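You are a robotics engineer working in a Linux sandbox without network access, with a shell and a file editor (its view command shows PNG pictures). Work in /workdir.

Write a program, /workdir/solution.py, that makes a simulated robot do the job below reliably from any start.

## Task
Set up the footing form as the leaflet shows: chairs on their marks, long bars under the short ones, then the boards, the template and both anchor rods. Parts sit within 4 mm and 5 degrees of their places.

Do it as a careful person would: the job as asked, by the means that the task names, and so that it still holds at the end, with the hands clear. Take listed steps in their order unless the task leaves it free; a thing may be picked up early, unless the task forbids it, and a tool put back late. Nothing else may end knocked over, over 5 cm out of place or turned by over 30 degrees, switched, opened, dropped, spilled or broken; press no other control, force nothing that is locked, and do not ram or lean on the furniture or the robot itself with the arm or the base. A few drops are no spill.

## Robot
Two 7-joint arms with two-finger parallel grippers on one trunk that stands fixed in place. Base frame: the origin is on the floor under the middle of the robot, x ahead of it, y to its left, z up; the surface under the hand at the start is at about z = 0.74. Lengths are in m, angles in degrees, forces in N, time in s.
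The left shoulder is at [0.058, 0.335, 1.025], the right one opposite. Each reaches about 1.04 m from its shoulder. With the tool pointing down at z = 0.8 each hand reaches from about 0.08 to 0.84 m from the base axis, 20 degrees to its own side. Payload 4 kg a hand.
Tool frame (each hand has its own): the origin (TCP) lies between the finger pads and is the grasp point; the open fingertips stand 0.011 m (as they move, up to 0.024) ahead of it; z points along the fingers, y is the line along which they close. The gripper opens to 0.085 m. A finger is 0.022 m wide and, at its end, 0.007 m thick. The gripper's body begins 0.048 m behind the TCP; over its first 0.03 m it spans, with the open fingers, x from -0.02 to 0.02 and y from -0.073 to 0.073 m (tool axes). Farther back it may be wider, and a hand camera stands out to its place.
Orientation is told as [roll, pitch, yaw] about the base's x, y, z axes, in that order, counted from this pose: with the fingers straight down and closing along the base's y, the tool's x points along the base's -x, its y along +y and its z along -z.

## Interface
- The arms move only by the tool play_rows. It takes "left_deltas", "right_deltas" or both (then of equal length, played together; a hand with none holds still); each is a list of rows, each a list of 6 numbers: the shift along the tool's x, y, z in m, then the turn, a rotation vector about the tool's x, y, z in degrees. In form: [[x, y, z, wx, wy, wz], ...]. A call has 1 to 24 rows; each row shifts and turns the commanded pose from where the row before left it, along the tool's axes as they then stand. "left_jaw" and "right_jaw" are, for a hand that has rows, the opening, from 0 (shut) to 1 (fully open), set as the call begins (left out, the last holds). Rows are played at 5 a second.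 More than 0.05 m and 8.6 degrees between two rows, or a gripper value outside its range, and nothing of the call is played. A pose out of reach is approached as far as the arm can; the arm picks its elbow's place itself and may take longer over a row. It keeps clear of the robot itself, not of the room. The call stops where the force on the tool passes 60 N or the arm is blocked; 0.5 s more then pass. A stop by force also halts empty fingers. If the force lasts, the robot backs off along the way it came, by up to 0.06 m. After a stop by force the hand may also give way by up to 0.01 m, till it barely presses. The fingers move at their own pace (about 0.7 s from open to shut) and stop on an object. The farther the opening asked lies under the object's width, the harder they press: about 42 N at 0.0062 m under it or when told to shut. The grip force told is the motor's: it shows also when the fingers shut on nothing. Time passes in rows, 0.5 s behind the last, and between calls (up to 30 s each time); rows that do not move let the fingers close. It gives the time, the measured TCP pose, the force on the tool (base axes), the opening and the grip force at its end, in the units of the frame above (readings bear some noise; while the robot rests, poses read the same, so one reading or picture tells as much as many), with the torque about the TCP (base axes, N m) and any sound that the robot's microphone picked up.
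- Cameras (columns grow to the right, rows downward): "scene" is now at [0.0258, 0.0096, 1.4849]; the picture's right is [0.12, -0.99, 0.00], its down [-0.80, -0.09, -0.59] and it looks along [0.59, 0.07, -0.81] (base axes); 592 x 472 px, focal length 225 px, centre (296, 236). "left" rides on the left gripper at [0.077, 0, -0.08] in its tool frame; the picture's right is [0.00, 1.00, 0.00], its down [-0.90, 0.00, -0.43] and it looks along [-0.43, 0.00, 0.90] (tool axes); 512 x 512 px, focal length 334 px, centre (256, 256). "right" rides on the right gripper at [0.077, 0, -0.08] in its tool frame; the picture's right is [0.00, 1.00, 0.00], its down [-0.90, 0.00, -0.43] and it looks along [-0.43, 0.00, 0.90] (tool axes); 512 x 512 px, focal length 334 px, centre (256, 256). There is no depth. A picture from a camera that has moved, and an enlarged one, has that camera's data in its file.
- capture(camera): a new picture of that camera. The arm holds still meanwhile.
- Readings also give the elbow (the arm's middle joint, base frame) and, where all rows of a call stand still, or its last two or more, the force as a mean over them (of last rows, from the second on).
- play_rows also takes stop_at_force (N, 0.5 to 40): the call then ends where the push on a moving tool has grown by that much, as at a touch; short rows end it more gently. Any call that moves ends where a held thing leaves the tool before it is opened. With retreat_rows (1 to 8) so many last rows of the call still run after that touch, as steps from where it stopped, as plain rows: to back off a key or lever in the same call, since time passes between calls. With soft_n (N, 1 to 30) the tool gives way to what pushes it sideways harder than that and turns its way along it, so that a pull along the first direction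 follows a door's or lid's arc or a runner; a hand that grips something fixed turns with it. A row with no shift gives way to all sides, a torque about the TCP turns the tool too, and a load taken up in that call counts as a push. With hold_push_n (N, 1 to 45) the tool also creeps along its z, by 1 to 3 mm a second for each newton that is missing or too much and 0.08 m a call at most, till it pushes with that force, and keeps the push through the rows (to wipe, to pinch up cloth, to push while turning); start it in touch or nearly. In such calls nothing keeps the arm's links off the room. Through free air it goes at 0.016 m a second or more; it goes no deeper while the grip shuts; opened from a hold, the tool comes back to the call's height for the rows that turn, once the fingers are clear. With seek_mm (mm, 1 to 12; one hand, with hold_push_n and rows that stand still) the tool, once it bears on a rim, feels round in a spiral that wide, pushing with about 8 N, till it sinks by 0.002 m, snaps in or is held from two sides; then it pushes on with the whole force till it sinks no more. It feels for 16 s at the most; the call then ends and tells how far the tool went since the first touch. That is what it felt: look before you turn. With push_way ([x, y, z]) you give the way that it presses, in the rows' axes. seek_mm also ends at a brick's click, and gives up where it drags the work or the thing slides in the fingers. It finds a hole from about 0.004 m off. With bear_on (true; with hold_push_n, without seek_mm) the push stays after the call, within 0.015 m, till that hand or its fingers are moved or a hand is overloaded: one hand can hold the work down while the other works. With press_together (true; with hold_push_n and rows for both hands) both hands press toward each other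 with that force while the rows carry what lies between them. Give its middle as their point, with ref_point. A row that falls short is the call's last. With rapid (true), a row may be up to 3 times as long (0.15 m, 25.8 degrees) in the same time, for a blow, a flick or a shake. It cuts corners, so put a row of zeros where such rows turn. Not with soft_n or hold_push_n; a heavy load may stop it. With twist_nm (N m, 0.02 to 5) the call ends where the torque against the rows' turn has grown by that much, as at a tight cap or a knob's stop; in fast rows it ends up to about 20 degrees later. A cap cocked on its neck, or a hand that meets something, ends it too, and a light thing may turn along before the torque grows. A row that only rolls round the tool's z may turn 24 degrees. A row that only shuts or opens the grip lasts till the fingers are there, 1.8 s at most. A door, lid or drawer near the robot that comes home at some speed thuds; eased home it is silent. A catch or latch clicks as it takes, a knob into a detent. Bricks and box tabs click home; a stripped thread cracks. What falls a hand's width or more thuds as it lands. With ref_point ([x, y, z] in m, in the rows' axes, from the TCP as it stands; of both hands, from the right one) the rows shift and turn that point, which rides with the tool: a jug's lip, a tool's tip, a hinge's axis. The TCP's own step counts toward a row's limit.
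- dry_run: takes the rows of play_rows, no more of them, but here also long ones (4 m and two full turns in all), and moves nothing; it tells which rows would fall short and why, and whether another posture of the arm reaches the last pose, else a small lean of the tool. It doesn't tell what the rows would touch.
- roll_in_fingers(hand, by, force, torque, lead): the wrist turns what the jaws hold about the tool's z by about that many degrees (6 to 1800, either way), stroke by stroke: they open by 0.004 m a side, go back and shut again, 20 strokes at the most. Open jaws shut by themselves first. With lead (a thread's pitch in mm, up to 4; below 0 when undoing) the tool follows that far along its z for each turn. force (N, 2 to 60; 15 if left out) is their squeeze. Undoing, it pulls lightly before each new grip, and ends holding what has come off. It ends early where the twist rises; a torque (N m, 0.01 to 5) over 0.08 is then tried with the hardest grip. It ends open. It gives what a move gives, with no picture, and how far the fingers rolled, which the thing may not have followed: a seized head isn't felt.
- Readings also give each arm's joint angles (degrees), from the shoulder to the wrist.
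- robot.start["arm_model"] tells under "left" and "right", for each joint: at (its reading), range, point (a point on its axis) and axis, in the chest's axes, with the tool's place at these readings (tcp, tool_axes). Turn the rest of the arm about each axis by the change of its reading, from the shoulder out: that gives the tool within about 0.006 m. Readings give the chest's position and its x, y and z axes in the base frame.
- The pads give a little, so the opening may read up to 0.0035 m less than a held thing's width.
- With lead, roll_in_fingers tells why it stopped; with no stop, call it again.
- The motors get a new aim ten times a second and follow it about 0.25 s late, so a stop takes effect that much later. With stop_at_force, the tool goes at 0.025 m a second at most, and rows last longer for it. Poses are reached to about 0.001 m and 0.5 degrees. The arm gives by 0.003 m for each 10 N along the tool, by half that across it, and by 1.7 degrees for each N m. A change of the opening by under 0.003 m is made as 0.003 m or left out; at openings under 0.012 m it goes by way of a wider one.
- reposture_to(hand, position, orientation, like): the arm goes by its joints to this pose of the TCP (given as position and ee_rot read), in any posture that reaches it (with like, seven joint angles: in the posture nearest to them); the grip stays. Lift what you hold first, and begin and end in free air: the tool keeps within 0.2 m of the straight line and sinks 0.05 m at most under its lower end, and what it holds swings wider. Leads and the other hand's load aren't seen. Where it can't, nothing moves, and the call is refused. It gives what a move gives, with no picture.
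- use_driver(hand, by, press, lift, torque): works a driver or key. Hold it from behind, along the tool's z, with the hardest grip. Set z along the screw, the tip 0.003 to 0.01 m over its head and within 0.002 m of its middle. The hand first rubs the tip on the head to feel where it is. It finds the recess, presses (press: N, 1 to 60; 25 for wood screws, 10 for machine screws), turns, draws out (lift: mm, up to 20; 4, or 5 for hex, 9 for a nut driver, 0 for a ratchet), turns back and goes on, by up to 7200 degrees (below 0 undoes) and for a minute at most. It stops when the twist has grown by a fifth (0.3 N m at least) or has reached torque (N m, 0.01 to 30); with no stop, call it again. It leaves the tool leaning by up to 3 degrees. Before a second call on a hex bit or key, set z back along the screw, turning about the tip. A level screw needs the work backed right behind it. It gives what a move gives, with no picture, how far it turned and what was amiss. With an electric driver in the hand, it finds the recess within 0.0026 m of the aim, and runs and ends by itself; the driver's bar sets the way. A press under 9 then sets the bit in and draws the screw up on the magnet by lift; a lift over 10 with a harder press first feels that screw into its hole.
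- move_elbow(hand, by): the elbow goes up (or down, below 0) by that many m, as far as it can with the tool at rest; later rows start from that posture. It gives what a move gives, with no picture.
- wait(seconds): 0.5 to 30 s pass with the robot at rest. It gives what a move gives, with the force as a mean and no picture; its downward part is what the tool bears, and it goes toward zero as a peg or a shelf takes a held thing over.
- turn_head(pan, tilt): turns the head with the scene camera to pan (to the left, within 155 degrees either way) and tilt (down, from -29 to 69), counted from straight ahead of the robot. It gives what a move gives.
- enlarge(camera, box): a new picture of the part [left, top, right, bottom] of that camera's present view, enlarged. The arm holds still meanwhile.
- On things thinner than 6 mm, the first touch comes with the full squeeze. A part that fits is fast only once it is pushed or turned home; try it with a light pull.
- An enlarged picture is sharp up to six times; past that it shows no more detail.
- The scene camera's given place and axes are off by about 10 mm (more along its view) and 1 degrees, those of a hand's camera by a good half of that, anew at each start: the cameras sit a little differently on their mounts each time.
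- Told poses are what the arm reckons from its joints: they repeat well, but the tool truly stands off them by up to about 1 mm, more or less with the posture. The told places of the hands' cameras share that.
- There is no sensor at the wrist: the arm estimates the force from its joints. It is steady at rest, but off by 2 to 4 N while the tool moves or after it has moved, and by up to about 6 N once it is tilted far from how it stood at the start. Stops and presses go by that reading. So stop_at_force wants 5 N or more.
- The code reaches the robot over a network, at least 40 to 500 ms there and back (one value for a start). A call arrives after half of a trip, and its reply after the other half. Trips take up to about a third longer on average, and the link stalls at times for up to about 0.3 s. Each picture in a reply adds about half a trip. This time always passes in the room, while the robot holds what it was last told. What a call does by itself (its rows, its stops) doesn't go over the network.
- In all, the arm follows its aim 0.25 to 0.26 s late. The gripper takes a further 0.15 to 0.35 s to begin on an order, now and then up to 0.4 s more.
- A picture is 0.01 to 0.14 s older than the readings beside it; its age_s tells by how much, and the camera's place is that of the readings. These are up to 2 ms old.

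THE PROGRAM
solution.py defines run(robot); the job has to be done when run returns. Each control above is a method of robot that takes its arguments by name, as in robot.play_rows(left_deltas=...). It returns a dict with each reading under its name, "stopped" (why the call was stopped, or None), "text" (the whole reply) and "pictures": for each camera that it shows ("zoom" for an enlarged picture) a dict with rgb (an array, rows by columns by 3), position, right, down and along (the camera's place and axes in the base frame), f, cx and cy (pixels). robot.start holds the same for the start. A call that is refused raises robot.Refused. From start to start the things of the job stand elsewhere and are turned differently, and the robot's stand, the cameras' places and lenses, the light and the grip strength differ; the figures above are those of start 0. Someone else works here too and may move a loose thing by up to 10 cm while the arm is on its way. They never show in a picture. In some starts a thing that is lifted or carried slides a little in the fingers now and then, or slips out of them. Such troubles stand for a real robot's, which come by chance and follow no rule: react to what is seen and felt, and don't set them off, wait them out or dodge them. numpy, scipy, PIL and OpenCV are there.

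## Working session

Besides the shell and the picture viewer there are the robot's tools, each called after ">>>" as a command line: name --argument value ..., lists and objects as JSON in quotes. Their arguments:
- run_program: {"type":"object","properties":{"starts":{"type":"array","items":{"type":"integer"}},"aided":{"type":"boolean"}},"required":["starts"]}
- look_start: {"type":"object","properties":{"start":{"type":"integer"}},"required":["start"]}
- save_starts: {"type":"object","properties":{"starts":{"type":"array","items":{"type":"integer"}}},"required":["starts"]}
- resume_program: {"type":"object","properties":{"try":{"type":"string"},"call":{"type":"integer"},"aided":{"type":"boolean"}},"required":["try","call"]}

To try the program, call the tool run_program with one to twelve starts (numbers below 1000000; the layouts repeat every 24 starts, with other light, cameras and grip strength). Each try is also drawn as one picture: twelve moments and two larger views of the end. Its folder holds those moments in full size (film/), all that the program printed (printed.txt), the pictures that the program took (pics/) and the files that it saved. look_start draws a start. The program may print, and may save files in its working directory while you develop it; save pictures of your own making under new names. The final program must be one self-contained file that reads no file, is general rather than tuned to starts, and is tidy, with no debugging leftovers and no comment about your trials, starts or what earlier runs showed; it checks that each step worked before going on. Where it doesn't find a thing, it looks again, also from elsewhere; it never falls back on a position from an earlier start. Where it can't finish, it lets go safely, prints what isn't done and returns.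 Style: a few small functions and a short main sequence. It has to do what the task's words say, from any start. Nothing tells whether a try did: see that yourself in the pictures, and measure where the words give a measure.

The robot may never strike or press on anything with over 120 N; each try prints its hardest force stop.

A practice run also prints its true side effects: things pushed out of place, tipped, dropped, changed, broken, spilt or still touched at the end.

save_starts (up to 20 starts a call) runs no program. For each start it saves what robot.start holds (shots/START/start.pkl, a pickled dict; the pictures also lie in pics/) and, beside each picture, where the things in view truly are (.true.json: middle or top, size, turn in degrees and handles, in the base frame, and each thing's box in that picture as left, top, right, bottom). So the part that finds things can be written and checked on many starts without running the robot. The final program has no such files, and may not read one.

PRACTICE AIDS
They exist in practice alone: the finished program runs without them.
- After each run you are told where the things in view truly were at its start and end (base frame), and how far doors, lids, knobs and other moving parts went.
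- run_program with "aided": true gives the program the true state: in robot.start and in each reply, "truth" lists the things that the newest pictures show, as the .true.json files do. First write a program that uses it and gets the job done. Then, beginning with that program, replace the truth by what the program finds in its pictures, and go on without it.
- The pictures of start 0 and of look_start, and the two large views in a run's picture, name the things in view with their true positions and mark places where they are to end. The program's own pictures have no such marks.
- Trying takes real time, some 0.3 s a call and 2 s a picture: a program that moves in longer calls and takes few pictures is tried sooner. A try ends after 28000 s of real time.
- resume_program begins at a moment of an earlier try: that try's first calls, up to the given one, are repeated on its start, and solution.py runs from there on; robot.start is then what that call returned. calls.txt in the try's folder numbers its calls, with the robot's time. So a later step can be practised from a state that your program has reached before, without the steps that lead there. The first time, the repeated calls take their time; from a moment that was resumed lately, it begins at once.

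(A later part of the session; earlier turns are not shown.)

```bash
cd /workdir; ls runs/028_start190/pics | grep png | sed -n '1,400p' | tr '\n' ' '; echo; cat dev/build.sh; cat dev/tail.py; ls dev
```

```text
000_left.png 000_right.png 000_scene.png 006_scene.png 007_zoom.png 008_zoom.png 009_zoom.png 013_right.png 017_right.png 020_right.png 024_right.png 028_right.png 034_left.png 039_left.png 042_left.png 047_left.png 051_left.png 055_left.png 058_left.png 062_left.png 064_left.png 066_left.png 074_right.png 076_right.png 079_right.png 081_right.png 083_right.png 087_right.png 092_zoom.png 093_zoom.png 094_zoom.png 099_right.png 103_right.png 116_right.png 117_zoom.png 126_right.png 127_zoom.png 132_right.png 136_right.png 148_right.png 149_zoom.png 159_right.png 160_zoom.png 165_right.png 168_right.png 180_right.png 181_zoom.png 190_right.png 191_zoom.png 196_right.png 200_right.png 213_right.png 214_zoom.png 223_right.png 224_zoom.png 228_right.png 232_right.png 244_right.png 245_zoom.png 254_right.png 255_zoom.png 259_right.png 263_right.png 274_right.png 275_zoom.png 284_right.png 285_zoom.png 292_left.png 296_left.png 306_left.png 307_zoom.png 316_left.png 317_zoom.png 324_right.png 328_right.png 339_right.png 340_zoom.png 349_right.png 350_zoom.png 354_right.png 357_right.png 371_right.png 382_left.png 386_left.png 399_left.png 400_zoom.png 402_left.png 403_zoom.png 412_left.png 413_zoom.png 417_left.png 420_left.png 432_left.png 433_zoom.png 435_left.png 436_zoom.png 445_left.png 446_zoom.png 451_left.png 455_left.png 465_left.png 466_zoom.png 468_left.png 469_zoom.png 481_left.png 482_zoom.png 486_left.png 489_left.png 506_left.png 508_left.png 511_left.png 513_left.png 516_left.png 519_left.png 525_right.png 527_right.png 531_right.png 533_right.png 535_right.png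 538_right.png 541_right.png 545_zoom.png 546_zoom.png 547_zoom.png 551_left.png 554_left.png 557_left.png 564_left.png 568_left.png 578_left.png 587_left.png 591_left.png 604_left.png 605_zoom.png 607_left.png 608_zoom.png 619_left.png 620_zoom.png 625_left.png 629_left.png 645_left.png 648_left.png 650_left.png 652_left.png 655_left.png 657_left.png 664_right.png 667_right.png 669_right.png 671_right.png 673_right.png 676_right.png 680_right.png 684_zoom.png 685_zoom.png 686_zoom.png 689_left.png 692_left.png 696_left.png 701_left.png 704_left.png 707_left.png 713_left.png 716_left.png 719_left.png 726_left.png 729_left.png 741_left.png 742_zoom.png 750_left.png 751_zoom.png 757_right.png 760_right.png 773_right.png 774_zoom.png 776_right.png 777_zoom.png 786_right.png 787_zoom.png 791_right.png 795_right.png 808_right.png 809_zoom.png 818_right.png 819_zoom.png 827_left.png 830_left.png 833_left.png 836_left.png 838_left.png 842_left.png 848_right.png 851_right.png 853_right.png 856_right.png 859_right.png 862_right.png 865_right.png 869_zoom.png 870_zoom.png 871_zoom.png 875_right.png 878_right.png 881_right.png 887_right.png 890_right.png 893_right.png 
#!/bin/sh
cd /workdir && cat src/*.py "$@" > solution.py && python3 -m pyflakes solution.py 2>/dev/null; python3 -c "import ast;ast.parse(open('/workdir/solution.py').read())"

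# ---- dev instrumentation
import pickle, time, traceback
LOG=open('log.txt','w'); TRUTH={}; CELL=[]; NPIC=[0]; PICS=True; NCALL=[0]
import resource,builtins
def print(*a,**k):
    if k or not str(a[0]).startswith('Looking'): builtins.print(*a,**k)
    else: log(*a)
def log(*a):
    print(f"[{CELL[0].reply.get('time',0):.0f}s c{NCALL[0]}]" if CELL else '',*a,file=LOG,flush=True)
def save(tag,views,things,others=()):
    if not PICS: return
    ims=[cv2.resize(im,(int(im.shape[1]*640/im.shape[0]),640),interpolation=cv2.INTER_AREA) for im in (overlay(v,things,2,others) for v in views)]
    NPIC[0]+=1; cv2.imwrite(f'o{NPIC[0]:03d}_{tag}.jpg',np.hstack(ims))
def hook(owner,name,after=None,before=None):
    f=owner[name] if isinstance(owner,dict) else getattr(owner,name)
    def g(*a,**k):
        if before: before(*a,**k)
        try: r=f(*a,**k)
        except Setback as e:
            if not getattr(e,'told',0):
                log('SETBACK in',name,e,[terr(x) for x in FITS[:1]+FITS[-1:]],f'#{NPIC[0]+1}'); e.told=1
                if LAST and FITS: save('setback',LAST,FITS[-1:])
            raise
        if after: after(r,*a,**k)
        return r
    if isinstance(owner,dict): owner[name]=g
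    else: setattr(owner,name,g)
G=globals(); LAST=[]; FITS=[]
def terr(t): return err(t,TRUTH['now']) if TRUTH.get('now') else f'{t.kind} {np.round(t.middle,4)} s{t.share:.2f}/{t.count}'
hook(G,'refine',lambda r,thing,views,*a,**k:(LAST.__setitem__(slice(None),views),FITS.append(r)))
REM=[]; pk=lambda L:[(t.kind,t.pose) for t in L]
def packed(views):
    d=[pack(v) for v in views]
    for x in d: x['rgb']=cv2.imencode('.png',x['rgb'])[1]
    return d
def after_rem(r,part,views,others,anchors,pivot,*a):
    REM.append(r)
    if len(REM)==1 and PICS: pickle.dump((packed(views),pk([part]),pk(others),pk(anchors),pivot,TRUTH.get('now')),open(f'm{NPIC[0]+1:03d}.pkl','wb'))
hook(G,'remeasure',after_rem)
def clear(*a): FITS.clear(); REM.clear()
hook(G,'choose_plan',lambda r,c,part,goals,arms:len(arms)==1 and log(' plan',part.kind,part.at.round(3),show_plan(r)))
RE=[]; TG=[0]; hook(G,'recheck',None,lambda t,f,n:RE.insert(0 if t is TG[0] else len(RE),f))
hook(G,'look_closely',lambda r,c,arm,part,n=1:RE and (save('look',LAST,c.loose(),c.things()),log('  look',terr(RE[0]),' '.join(f'{f.share*100:.0f}/{f.count}' for f in RE[1:]),f'#{NPIC[0]}')),lambda c,arm,t,*a:(clear(),RE.clear(),TG.__setitem__(0,t)))
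def after_track(r,c,arm):
    r=REM[0]; d=arm.load.pose@inv(HELD[0]); save('track',LAST,[r,c.base,*c.placed()],c.things())
    log('  track',terr(r),'fits',len(FITS),'inhand',np.round((d@frame((0,0,.015)))[:3,3]*1000-(0,0,15),1),np.round(turn_of(d)/DEG,1),'open',arm.read('opening'),f'#{NPIC[0]}')
hook(G,'track',after_track,clear)
hook(G,'inspect',lambda r,c,arm,part,exp:(save('inspect',LAST,[part,c.base,*c.placed()],c.things()),log('  inspect',terr(REM[0]),'off',np.round((inv(exp)@part.pose)[:3,3]*1000,1),np.round(turn_of(inv(exp)@part.pose)/DEG,1),'others',' '.join(f'{f.share*100:.0f}' for f in REM[1:]),f'#{NPIC[0]}')),clear)
def dump(c):
    idx=lambda t:next((i for i,p in enumerate(c.parts) if p is t),None)
    pickle.dump(dict(start=START,head=c.head,tint=c.tint,wide=packed([c.wide])[0],fix=pk(c.fixtures),parts=pk(c.parts),slots=[idx(s.part) for s in c.slots],bench=c.bench,setbacks=c.setbacks,
        arms=[(a.offset,a.camera,a.tint,a.aim) for a in c.arms],reply={k:v for k,v in c.reply.items() if k!='pictures'}),open(f's{NCALL[0]}.pkl','wb'))
hook(Cell,'check_base',lambda r,c,v:FITS and FITS[-1].share<.8 and log('   base',terr(FITS[-1])))
hook(G,'fill',lambda r,c,slot:slot.part or log('not filled',slot.kind),lambda c,slot:(dump(c),log('FILL',slot.kind,slot.pose[:3,3].round(3))))
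hook(G,'set_aside',None,lambda c,part,*a:log('ASIDE',part.kind))
hook(G,'let_go',None,lambda c,arm,o:log('  let go at',np.round((arm.pose@arm.load.pose)[:3,3],4),'F',arm.read('force')))
hook(G,'lower',lambda r,c,arm,goal,f:r or log('  NOT DOWN',np.round((arm.pose-tool_for(arm,goal))[:3,3]*1000,1),arm.read('force')))
hook(G,'sink',lambda r,arm,goal,h,f=8:log(f'   sink to {h*1000:.0f}: at {height_over(arm,goal)*1000:.1f} off',np.round((arm.carried.middle-arm.load.moved(goal).middle)[:2]*1000,1),f'ang {misfit(arm.carried,goal)[1]/DEG:.1f}',arm.read('force'),'stop'*bool(arm.cell.reply['stopped'])))
HELD=[0]
hook(G,'put_away',None,lambda c,arm:log('PUT AWAY',arm.load.kind))
for n in ('insert','lay_down','approach','build','look_round','empty_hand'): hook(G,n)
hook(G,'pick_up',lambda r,c,part,plan:HELD.__setitem__(0,plan.arm.load.pose))
def after_play(r,arm,rows,aim,**k):
    rep=arm.cell.reply
    if not r and not (k.get('stop_at_force') and 'as much as was asked' in str(rep['stopped']) and arm.load): log('   play failed',arm.name,str(rep['stopped'])[:90],np.round(gap(aim,arm.told()),4),arm.read('joint angles'),arm.read('force'))
    snd=[l[:150] for l in rep['text'].split('\n') if 'sound' in l or 'thud' in l or 'heard' in l]
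    if snd: log('   SOUND',snd)
hook(Arm,'play',after_play)
hook(Arm,'can_follow',lambda r,arm,goals:r or log('   dry run refuses',arm.name))
hook(Cell,'__init__',lambda r,c,robot:CELL.append(c))
def before_stock(c,views):
    TRUTH['state']=(pk(c.fixtures),pk(c.parts),c.setbacks)
OLD=[]
def after_stock(r,c,views):
    T=list(TRUTH.get('all',{}).values())
    pickle.dump((packed(views),T,START,c.base.pose,*TRUTH['state']),open(f'data{c.setbacks}.pkl','wb'))
    log('stock',len(c.parts),len(c.fixtures),'placed',len(c.placed()),[k for k in PARTS if c.missing(k)],*[f'| NEW {err(t,T)} at {t.middle.round(3)} up {t.pose[2,:3].round(2)}' for t in c.parts if c.setbacks and not any(t is o for o in OLD)])
hook(Cell,'take_stock',after_stock,lambda c,v:(OLD.__setitem__(slice(None),c.parts),before_stock(c,v)))
hook(Cell,'calibrate',lambda r,c:log('calibrated',[(a.offset[:3,3]*1000).round(1).tolist() for a in c.arms]))
hook(Cell,'overview',None,lambda c:TRUTH.pop('all',0))
_run=run
def resume(robot,path):
    global START
    d=pickle.load(open(path,'rb')); START=d['start']; real=robot
    class R:
        start=START
        def __getattr__(s,n): return getattr(real,n)
    mk=lambda L:[Thing(k,p) for k,p in L]
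    init=Cell.__init__
    def new(c,robot):
        init(c,robot); c.reply=d['reply']; c.head,c.tint,c.bench,c.setbacks=d['head'],d['tint'],d['bench'],d['setbacks']
        w=d['wide']; w['rgb']=cv2.imdecode(w['rgb'],1); c.wide=View(w,w['pose']); c.fixtures,c.parts=mk(d['fix']),mk(d['parts']); c.base=c.fixtures[0]
        c.slots=form_slots(c.base.pose)
        for s,i in zip(c.slots,d['slots']): s.part=None if i is None else c.parts[i]
        for a,x in zip(c.arms,d['arms']): a.offset,a.camera,a.tint,a.aim=x
    Cell.__init__=new
    saved=G['look_round']
    def once(c): G['look_round']=saved
    G['look_round']=once
    NCALL[0]=int(path.split('/s')[-1][:-4])
    return R()
def run(robot):
    global START
    START={k:v for k,v in robot.start.items() if k!='pictures'}
    def seen(r,**k):
        NCALL[0]+=1
        if 'pictures' in r and r['pictures'] and r.get('truth'):
            TRUTH['now']=TRUTH.get('last',[])+r['truth']; TRUTH['last']=r['truth']
            for t in r['truth']: TRUTH.setdefault('all',{})[(t['name'],round(t['centre'][0],2),round(t['centre'][1],2))]=t
    for n in ('capture','enlarge','play_rows','dry_run','reposture_to','turn_head'): hook(robot,n,seen)
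    if RESUME: robot=resume(robot,RESUME)
    t0=time.time()
    try: _run(robot)
    except Exception as e:
        log(traceback.format_exc()); print('EXC',repr(e))
    c=CELL[0]
    if TRUTH.get('now') and c.base:
        T=robot.capture(camera='scene').get('truth'); b=[x for x in T if x['name']=='casting board'][0]; E=[]
        for s in form_slots(flat(*b['centre'][:2],TABLE+PLATE,yaw_of(c.base.pose))):
            m=Thing(s.kind,s.pose).middle; d=min([x['centre']-m for x in T if NAMES.get(x['name'])==s.kind] or [m],key=norm)
            if norm(d)<0.06: E.append((round(norm(d)*1000,1),s.kind))
        E=[(float(a),b) for a,b in sorted(E)[::-1]]; log('FINAL',len(E),E[:3]); print(len(E),E[:1])
    m=f'filled {sum(bool(s.part) for s in c.slots)} setbacks {c.setbacks} real {time.time()-t0:.0f}s cpu {time.process_time():.0f}s mem {resource.getrusage(0).ru_maxrss//1000}'; print(m); log(m)
RESUME=None
P0.pkl
P1.pkl
base.py
build.sh
cmp36.py
collect.py
collect2.py
common.py
ed.py
ends.py
ends027.txt
ends028.txt
ev.sh
exp_aim.py
exp_long.py
hard.txt
inject.py
kin.py
load.py
m1.py
m2.py
m3.py
meas.py
mont.py
par.sh
pp.py
replay.py
stock.py
surveys.txt
t1.py
t10.py
t11.py
t12.py
t13.py
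t14.py
t15.py
t16.py
t17.py
t18.py
t19.py
t2.py
t20.py
t21.py
t22.py
t23.py
t24.py
t25.py
t26.py
t27.py
t28.py
t3.py
t30.py
t31.py
t32.py
t33.py
t34.py
t35.py
t36.py
t37.py
t4.py
t5.py
t6.py
t7.py
t8.py
t9.py
tail.py
x_insert.py
```

```bash
cd /workdir && wc -l src/*.py && grep -n "did not get there" -B40 -A12 solution.py | sed -n '1,200p'
```

```text
   448 src/a_geo.py
   185 src/b_view.py
   176 src/c_arm.py
   498 src/d_find.py
   252 src/e_cell.py
   234 src/f_plan.py
   527 src/g_work.py
  2320 total
1362-
1363-    def hand_view(self, arm):
1364-        return View(self.hand_picture(arm), arm.pose @ arm.camera, self.blockers(), arm.tint)
1365-
1366-    def scene_view(self, points):
1367-        """An enlarged picture that holds the points."""
1368-        pixels, size = self.wide.project(points), np.array(self.wide.rgb.shape[1::-1])
1369-        middle, half = (pixels.min(0) + pixels.max(0)) / 2, np.maximum(np.ptp(pixels, axis=0) / 2, size / 12)
1370-        box = np.clip([middle - half, middle + half], 0, size).ravel()
1371-        picture = self.robot.enlarge(camera="scene", box=[int(side) for side in box])["pictures"]["zoom"]
1372-        return View(picture, self.head @ told_pose(picture), self.blockers(), self.tint)
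1373-
1374-    def tiles(self):
1375-        return [self.scene_view(list(product((0.4, 1.0), span, (TABLE, TABLE + 0.06)))) for span in TILES]
1376-
1377-    def room(self, arm, tool, floor=TABLE):
1378-        """How far the hand and its load would be from everything."""
1379-        points, margins = hand_points(arm.opening)
1380-        if arm.load:
1381-            carried = apply(arm.load.pose, arm.load.shape.skin)
1382-            points, margins = np.vstack([points, carried]), np.r_[margins, np.zeros(len(carried))]
1383-        points = apply(tool, points)
1384-        return min(clearance(points, margins, self.things(), 0.04), (points[:, 2] - margins).min() - floor)
1385-
1386-    def travel(self, arm, goal):
1387-        """Takes the hand up, over everything that could stand on the bench, and down to the goal."""
1388-        if goal is not arm.home:
1389-            self.make_way(arm)
1390-        start = arm.pose
1391-        floor = TABLE + HIGH if norm((start - goal)[:2, 3]) > 0.04 else TABLE
1392-        for level in max(start[2, 3], goal[2, 3]) + np.arange(0, 0.3, 0.01):
1393-            ends = [raised(pose, level - pose[2, 3]) for pose in (start, goal)]
1394-            way = [arm.drawn_in(pose) for pose in [ends[0], *arm.between(*ends)]]
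1395-            if all(self.room(arm, pose, floor) > 0.02 for pose in way):
1396-                break
1397-        else:
1398-            raise Setback("there is no free way")
1399-        for leg in (way[:1], way[1:], [goal]):
1400-            distance, angle = gap(arm.pose, leg[-1])
1401-            if (distance > 0.001 or angle > DEG / 2) and not arm.move(*leg):
1402:                raise Setback(f"the {arm.name} arm did not get there")
1403-
1404-    def make_way(self, arm):
1405-        self.park(next(other for other in self.arms if other is not arm))
1406-
1407-    def park(self, arm):
1408-        try:
1409-            if gap(arm.pose, arm.home)[0] > 0.02:
1410-                self.travel(arm, arm.home)
1411-        except Setback:
1412-            arm.move(arm.drawn_in(raised(arm.pose, max(1.04 - arm.pose[2, 3], 0))))
1413-        if arm.wound or gap(arm.pose, arm.home)[0] > 0.02:
1414-            arm.reposture(arm.home)
```

```bash
cd /workdir && wc -l runs/028_start190/calls.txt && head -12 runs/028_start190/calls.txt && cat runs/028_start190/pics/489_left.json | head -c 900; echo; grep -n "capture\|enlarge" runs/028_start190/calls.txt | awk '{print $1,$2,$4}' | sed -n '75,135p' | tr '\n' ';'; echo; ls runs/028_start190/film; cat src/g_work.py | sed -n '1,330p'
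```

```text
838 runs/028_start190/calls.txt
1 1.1 s turn_head
2 8.8 s reposture_to
3 16.6 s reposture_to
4 16.6 s capture
5 16.8 s enlarge
6 16.9 s enlarge
7 17.1 s enlarge
8 23.4 s play_rows
9 25.1 s play_rows
10 25.2 s capture
11 28.8 s play_rows
12 29.8 s play_rows
{"position": [0.6926, 0.4293, 0.9546], "right": [-0.0925, -0.9957, -0.0029], "down": [-0.9783, 0.0903, 0.1864], "along": [-0.1853, 0.0201, -0.9825], "f": 334.1, "cx": 256.0, "cy": 256.0, "age_s": 0.025}
309:309 432.2 capture;310:310 432.3 enlarge;314:314 440.9 capture;317:317 442.8 capture;330:330 458.6 capture;340:340 475.7 capture;344:344 477.7 capture;356:356 495.7 capture;357:357 495.8 enlarge;359:359 497.6 capture;360:360 497.8 enlarge;369:369 512.8 capture;370:370 512.9 enlarge;374:374 517.3 capture;377:377 518.4 capture;388:388 534.3 capture;389:389 534.4 enlarge;391:391 536.1 capture;392:392 536.2 enlarge;401:401 549.0 capture;402:402 549.1 enlarge;406:406 554.7 capture;410:410 556.8 capture;420:420 569.8 capture;421:421 569.9 enlarge;423:423 571.4 capture;424:424 571.6 enlarge;435:435 589.5 capture;436:436 589.6 enlarge;440:440 593.5 capture;443:443 594.6 capture;459:459 617.5 capture;461:461 619.4 capture;464:464 623.3 capture;466:466 624.8 capture;469:469 628.0 capture;472:472 631.4 capture;478:478 642.4 capture;480:480 645.1 capture;483:483 648.9 capture;485:485 650.8 capture;487:487 653.1 capture;490:490 656.3 capture;493:493 658.7 capture;497:497 665.3 enlarge;498:498 665.5 enlarge;499:499 665.6 enlarge;502:502 680.0 capture;505:505 684.4 capture;508:508 691.5 capture;514:514 716.5 capture;518:518 718.6 capture;528:528 735.6 capture;537:537 751.3 capture;541:541 753.7 capture;553:553 770.3 capture;554:554 770.4 enlarge;556:556 771.9 capture;557:557 772.0 enlarge;568:568 790.0 capture;569:569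 790.2 enlarge;
00_0s.png
01_49s.png
02_83s.png
03_148s.png
04_209s.png
05_320s.png
06_446s.png
07_645s.png
08_756s.png
09_936s.png
10_1098s.png
11_1295s.png


# ---------------------------------------------------------------- moving a part

FIRM_IN_HAND = (0.0007, 0.0005, 0.0007, 0.005, 0.005, 0.005)
SWUNG_IN_HAND = (0.0007, 0.0005, 0.0007, 0.005, 0.05, 0.005)
SLID_IN_HAND = (0.006, 0.001, 0.006, 0.015, 0.1, 0.015)
SLIDES = [frame((x, 0, z), (0, turn, 0)) for x, z, turn
          in sorted(product((0, -0.012, 0.012), (0, 0.01), (0, -0.2, 0.2)), key=np.count_nonzero)]
SHIFTS = [np.eye(4)] + [frame(shift * way) for shift in (0.01, -0.01, 0.022, -0.022) for way in np.eye(3)[:2]]
SQUEEZE = {"chair": 0.004}
PECKS = ((0, 0), (0, 0), (0.002, 0), (-0.002, 0), (0, 0.002), (0, -0.002))


def nearest_likeness(part, pose):
    return max(likenesses(part.kind, pose), key=lambda same: same[:3, 0] @ part.pose[:3, 0])


def misfit(part, pose):
    """How far the part's middle is from where the pose would have it, and by what angle it is turned."""
    same = part.moved(nearest_likeness(part, pose))
    axes = (part.pose[:3, 0], same.pose[:3, 0])
    angle = np.arcsin(min(norm(np.cross(*axes)), 1)) if part.kind in ROUND else gap(part.pose, same.pose)[1]
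    return norm(part.middle - same.middle), angle


def apart(a, b):
    return b.distance(apply(a.pose, a.shape.core)).min()


def choose_plan(cell, part, goals, arms):
    """The best plan that the arm says it can follow."""
    for plan in plans(cell, arms, part, goals, cell.things(but=part), 5):
        tools = [plan.arm.drawn_in(raised(stance.tool, lift))
                 for stance in (plan.pick, plan.place) for lift in (0.1, 0, 0.1)]
        cell.make_way(plan.arm)
        if plan.arm.can_follow(tools):
            return plan
        cell.failed[plan.arm, id(plan.grip)] += 1
    raise Setback(f"there is no way to move the {part.kind}")


def hover(cell, arm, tool, least, floor=TABLE):
    """The pose over the tool's, by the least height or more, in which the hand is well clear."""
    poses = [arm.drawn_in(raised(tool, height)) for height in np.arange(least, 0.25, 0.01)]
    return next((pose for pose in poses if cell.room(arm, pose, floor) > 0.022), poses[-1])


def recheck(thing, fit, needed):
    """Takes on a good fit. A thing that is needed has to show; the others must not be clearly gone.

    A thing that two fresh surveys have found in its place after all is left to them.
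    """
    if fit.confirmed:
        thing.adopt(fit)
    elif (needed or fit.refuted) and thing.doubts < 2:
        thing.doubts += 1
        raise Setback(f"the {thing.kind} is not where it should be")


def look_closely(cell, arm, target, needed=True):
    """Measures the loose things at and around the target that the hand's camera looks down on."""
    views, held = [cell.hand_view(arm)], [arm.carried] if arm.load else []
    for thing in cell.things():
        others, steep = cell.things(but=thing) + held, unit(views[0].eye - thing.middle)[2] > 0.55
        if thing is target:
            fit = settle(thing, views, others, cell.base) if thing in cell.placed() else best_near(thing, views, others)
            recheck(thing, fit, needed and not thing.fallen)
            thing.pose = fit.pose if needed and fit.confirmed else thing.pose
        elif steep and (thing in cell.loose() or thing.kind in HOLDERS) and apart(target, thing) < 0.12:
            recheck(thing, settle(thing, views, others), False)


def check_grip(arm):
    if not arm.holding:
        raise Setback(f"the fingers do not hold the {arm.load.kind}")


@contextmanager
def on_trial(cell, plan):
    """Counts the plan's grip as one that has failed, unless all goes well."""
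    cell.failed[plan.arm, id(plan.grip)] += 1
    yield
    cell.failed[plan.arm, id(plan.grip)] -= 1


def approach(cell, part, goals):
    """Looks at the part from over all things and from close by; gives the plan that fits what was seen."""
    for arm in cell.arms:
        if arm.wound:
            cell.park(arm)
    plan = choose_plan(cell, part, goals, cell.arms)
    for height, floor, needed in ((0.06, SKYLINE - 0.015, True), (0.03, TABLE, False)):
        with on_trial(cell, plan):
            cell.travel(plan.arm, hover(cell, plan.arm, backed_off(plan.pick.tool, plan.grip), height, floor))
            look_closely(cell, plan.arm, part, needed)
        plan = choose_plan(cell, part, goals, [plan.arm])
    return plan


def pick_up(cell, part, plan):
    arm, tool = plan.arm, plan.pick.tool
    arm.set_jaws(plan.pick.opening)
    entry = backed_off(tool, plan.grip)
    over = hover(cell, arm, entry, 0.03)
    cell.travel(arm, over)
    if not arm.move(entry, tool, step=0.005, stop_at_force=8) and gap(arm.pose, tool)[0] > 0.003:
        arm.move(backed_off(arm.pose, plan.grip), over, step=0.015)
        raise Setback(f"the fingers met something on the way to the {part.kind}")
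    arm.set_jaws(plan.grip.width - SQUEEZE.get(part.kind, 0.008))
    cell.forget(part)
    arm.load = part.moved(inv(arm.pose) @ plan.pick.part)
    arm.grasp, arm.plan = arm.load.pose, plan
    if not arm.holding:
        let_go(cell, arm, plan.pick.opening)
        raise Setback(f"the fingers did not close on the {part.kind}")
    lifted = hover(cell, arm, arm.pose, 0.03)
    if not (arm.move(raised(arm.pose, 0.012), step=0.004) and arm.move(lifted, step=0.02)):
        raise Setback(f"the {part.kind} did not come up")


def views_of(cell, arm, part):
    around = part.middle + 0.08 * np.vstack([np.eye(3), -np.eye(3)])
    return [cell.hand_view(arm), cell.scene_view(np.vstack([part.corners, around]))]


def remeasure(part, views, others, anchors, pivot, tight, wide, jumps):
    """The part fitted close to where it is thought to be, unless a place further off fits clearly better."""
    best = near = refine(part, views, others, tight, anchors, pivot, (0.003, 0.0015))
    for jump in jumps:
        if best.share > (0.8 if jump is jumps[0] else 0.7):
            break
        guess = part.moved(pivot @ jump @ inv(pivot) @ part.pose)
        fit = refine(guess, views, others, wide, anchors, pivot, (0.008, 0.004, 0.0015))
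        if fit.share > max(best.share, near.share + 0.1):
            best = fit
    return best


def find_tip(rod, views, others, anchors, pivot):
    """The fitted rod, swung in the fingers if its tip then fits better. Its sides tell little about that."""
    def merit_of(fit):
        return fit.share - 0.02 * np.sum(fit.missed[:, 0] < 0.0005 - ROD_BELOW)

    swung = refine(rod, views, others, SWUNG_IN_HAND, anchors, pivot, (0.008, 0.004, 0.0015))
    return swung if merit_of(swung) > merit_of(rod) + 0.04 else rod


def track(cell, arm):
    """Measures where the part in the fingers is among the things around it."""
    check_grip(arm)
    part = arm.load.moved(arm.pose @ arm.grasp)
    anchors = [thing for thing in [cell.base, *cell.placed()] if apart(part, thing) < 0.12]
    views, pivot = views_of(cell, arm, part), arm.pose @ frame((0, 0, 0.015))
    fit = remeasure(part, views, cell.things(), anchors, pivot, FIRM_IN_HAND, SLID_IN_HAND, SLIDES)
    if part.kind == "rod":
        fit = find_tip(fit, views, cell.things(), anchors, pivot)
    if fit.share < 0.5:
        raise Setback(f"the {part.kind} does not show in the fingers")
    arm.load.pose = inv(arm.pose) @ fit.pose
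    if part.stray(fit) > 0.003:
        arm.grasp = arm.load.pose


def holding_pose(arm, pose):
    """The tool's pose that brings the load to that pose. A round load need not roll; a board leans if it has to."""
    if arm.load.kind in ROUND:
        turn = inv(pose) @ arm.carried.pose
        pose = pose @ frame(turn=(np.arctan2(turn[2, 1] - turn[1, 2], turn[1, 1] + turn[2, 2]), 0, 0))
    tools = np.array([leaning for leaning, _ in leanings(arm.load.kind, pose)]) @ inv(arm.load.pose)
    return tools[np.maximum(norm(arm.span(tools), axis=1), REACH).argmin()]


def tool_for(arm, pose):
    return arm.drawn_in(holding_pose(arm, pose))


def free_height(cell, kind, pose):
    """How far over its goal a part is clear of everything, also when it is a little off."""
    skin = apply(pose, SHAPES[kind].skin)
    return next(height for height in np.arange(0.01, 0.3, 0.002)
                if all(clearance(skin + (x, y, height), 0, cell.things(), 0.005) > 0.004
                       for x, y in product(both(0.004), repeat=2)))


def line_up(cell, arm, goal, height):
    """Brings the load that high over the goal by looking and correcting, till a look changes little."""
    for _ in range(4):
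        before = arm.carried
        track(cell, arm)
        change = before.stray(arm.carried)
        if norm(arm.span(holding_pose(arm, goal))) > REACH + 0.003:
            raise Setback(f"the {arm.load.kind} sits so in the fingers that its place is out of reach")
        if not arm.move(tool_for(arm, raised(goal, height)), step=0.01):
            raise Setback("the hand was stopped while lining up")
        if change < 0.002:
            return


def height_over(arm, goal):
    """How far the higher end of the load is over the goal."""
    ends = np.outer(arm.load.shape.bounds[:, 0], (1, 0, 0))
    return (apply(arm.carried.pose, ends) - apply(goal, ends))[:, 2].max()


def sink(arm, goal, height, force=8):
    """Lowers the load to that height over the goal, or till it bears with that force."""
    now = height_over(arm, goal)
    heights = np.linspace(now, height, int(np.ceil(abs(now - height) / 0.012)) + 1)
    arm.move(*[tool_for(arm, raised(goal, h)) for h in heights], step=0.003, stop_at_force=force)
    check_grip(arm)


def slide_home(cell, arm, goal):
    """Starts a long board in the notches and loosens the fingers; tells whether it slid down out of them.

    Held fast, it would catch at one end and turn in the fingers unfelt.
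    """
    sink(arm, goal, NOTCH_DEPTH - 0.006)
    arm.set_jaws(THICK + 0.004)
    cell.robot.wait(seconds=1)
    arm.set_jaws(THICK - 0.008)
    if arm.holding:
        track(cell, arm)
    return not arm.holding


def lower(cell, arm, goal, entry):
    """Lowers the load to its goal; tells whether it came to bear there and not before.

    A short board keeps off its cleat on the way. A load that has slid in the fingers goes on till it is felt to bear.
    """
    kind = arm.load.kind
    if kind == "long board":
        return slide_home(cell, arm, goal)
    if kind == "short board":
        sink(arm, frame(0.002 * unit(np.r_[cell.base.at[:2] - goal[:2, 3], 0])) @ goal, 0.005)
    slid, leeway = arm.load.stray(arm.load.moved(inv(arm.plan.grip.tool))), 0.018 if kind == "chair" else 0.005
    sink(arm, goal, -slid if slid > 0.007 else -0.0015)
    if 0.003 < height_over(arm, goal) < max(entry - 0.004, leeway):
        sink(arm, goal, -0.0015, 15)
    return height_over(arm, goal) < leeway


def insert(cell, plan, slot):
    """Carries the load to the slot and lets go of it once it sits; if it catches, tries a little beside."""
    arm, planned = plan.arm, Thing(slot.kind, plan.place.part)
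    goal = nearest_likeness(planned, slot.goal())
    height = free_height(cell, slot.kind, goal)
    cell.travel(arm, hover(cell, arm, planned.pose @ inv(arm.load.pose), height + 0.01))
    for peck in PECKS:
        beside = frame(apply(flat(0, 0, 0, heading_and_lean(arm.pose)[0]), (*peck, 0)))
        goal = beside @ nearest_likeness(planned, slot.goal())
        line_up(cell, arm, goal, height)
        if lower(cell, arm, goal, height - 0.005):
            return let_go(cell, arm, plan.place.opening)
        level = tool_for(arm, raised(goal, arm.carried.at[2] - goal[2, 3]))
        arm.move(level, tool_for(arm, raised(goal, height)), step=0.005)
        check_seats(cell, slot.supports, views_of(cell, arm, arm.carried), [arm.carried], SHIFTS[:1])
    raise Setback(f"the {slot.kind} does not go down")


def lay_down(cell, arm, place):
    """Carries the load to a free place and lets go of it once it bears."""
    tool, expected = place.part @ inv(arm.load.pose), arm.load.moved(place.part)
    cell.travel(arm, hover(cell, arm, tool, 0.03))
    look_closely(cell, arm, expected)
    arm.move(raised(tool, -0.0005), step=0.004, stop_at_force=7)
    part = let_go(cell, arm, place.opening)
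    part.pose = expected.pose if place is arm.plan.pick else lying_flat(expected).pose
    return part


def let_go(cell, arm, opening):
    """Opens the fingers and lifts them clear; gives the part as it was left."""
    part, arm.load = arm.carried, None
    arm.set_jaws(opening)
    cell.parts.append(part)
    entry = backed_off(arm.pose, arm.plan.grip)
    arm.move(entry, hover(cell, arm, entry, 0.05), step=0.01 if arm.plan.grip.run_in else 0.015)
    arm.set_jaws(FULL_OPEN)
    return part


def check_seats(cell, slots, views, held=(), jumps=()):
    """Measures the parts that have been placed in these slots."""
    for slot in [slot for slot in slots if slot.part]:
        others, pivot = [*cell.things(but=slot.part), *held], frame(slot.part.middle)
        recheck(slot.part, remeasure(slot.part, views, others, [cell.base], pivot, SEATED, UNSEATED, jumps), False)
        if not cell.sits(slot, slot.part):
            raise Setback(f"the {slot.kind} seems to have been pushed from its place")


def inspect(cell, arm, part, expected):
    """Measures a part that has just been set down, and checks the form around it."""
    cell.go_look(arm, part.middle, 0.26)
    part.pose = expected
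    views, others = views_of(cell, arm, part), cell.things(but=part)
    cell.check_base(views)
    recheck(part, remeasure(part, views, others, [cell.base], frame(part.middle), SEATED, UNSEATED, SHIFTS), True)
    check_seats(cell, cell.slots, views)


# ---------------------------------------------------------------- the form

class Slot:
    """A place in the form, with the slots that it rests on and the part that fills it."""

    def __init__(self, kind, pose, tolerance, supports=()):
        self.kind, self.pose, self.tolerance, self.supports = kind, pose, tolerance, supports
        self.part, self.visits, self.tries, self.misses = None, 0, 0, 0

    def holds(self, part, distance, angle=5 * DEG):
        return part.kind == self.kind and all(np.less(misfit(part, self.pose), (distance, angle)))

    def goal(self):
        """The pose, moved part of the way along with the parts that it rests on."""
        if not self.supports:
            return self.pose
        back = inv(self.pose)
        along = np.array([apply(back, support.pose[:3, 3])[0] for support in self.supports])
        shifts = []
        for x, support in zip(along, self.supports):
            moved = support.part.pose @ inv(nearest_likeness(support.part, support.pose))
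            shifts.append(apply(back @ moved @ self.pose, (x, 0, 0)) - (x, 0, 0))
        yaw = (shifts[1][1] - shifts[0][1]) / (along[1] - along[0]) if len(shifts) > 1 else 0
        shift = self.pose[:3, :3] @ (np.mean(shifts, 0) * (self.kind not in BARS, 1, 1))
        return frame((*0.75 * shift[:2], 0)) @ self.pose @ flat(0, 0, 0, 0.75 * yaw)
```

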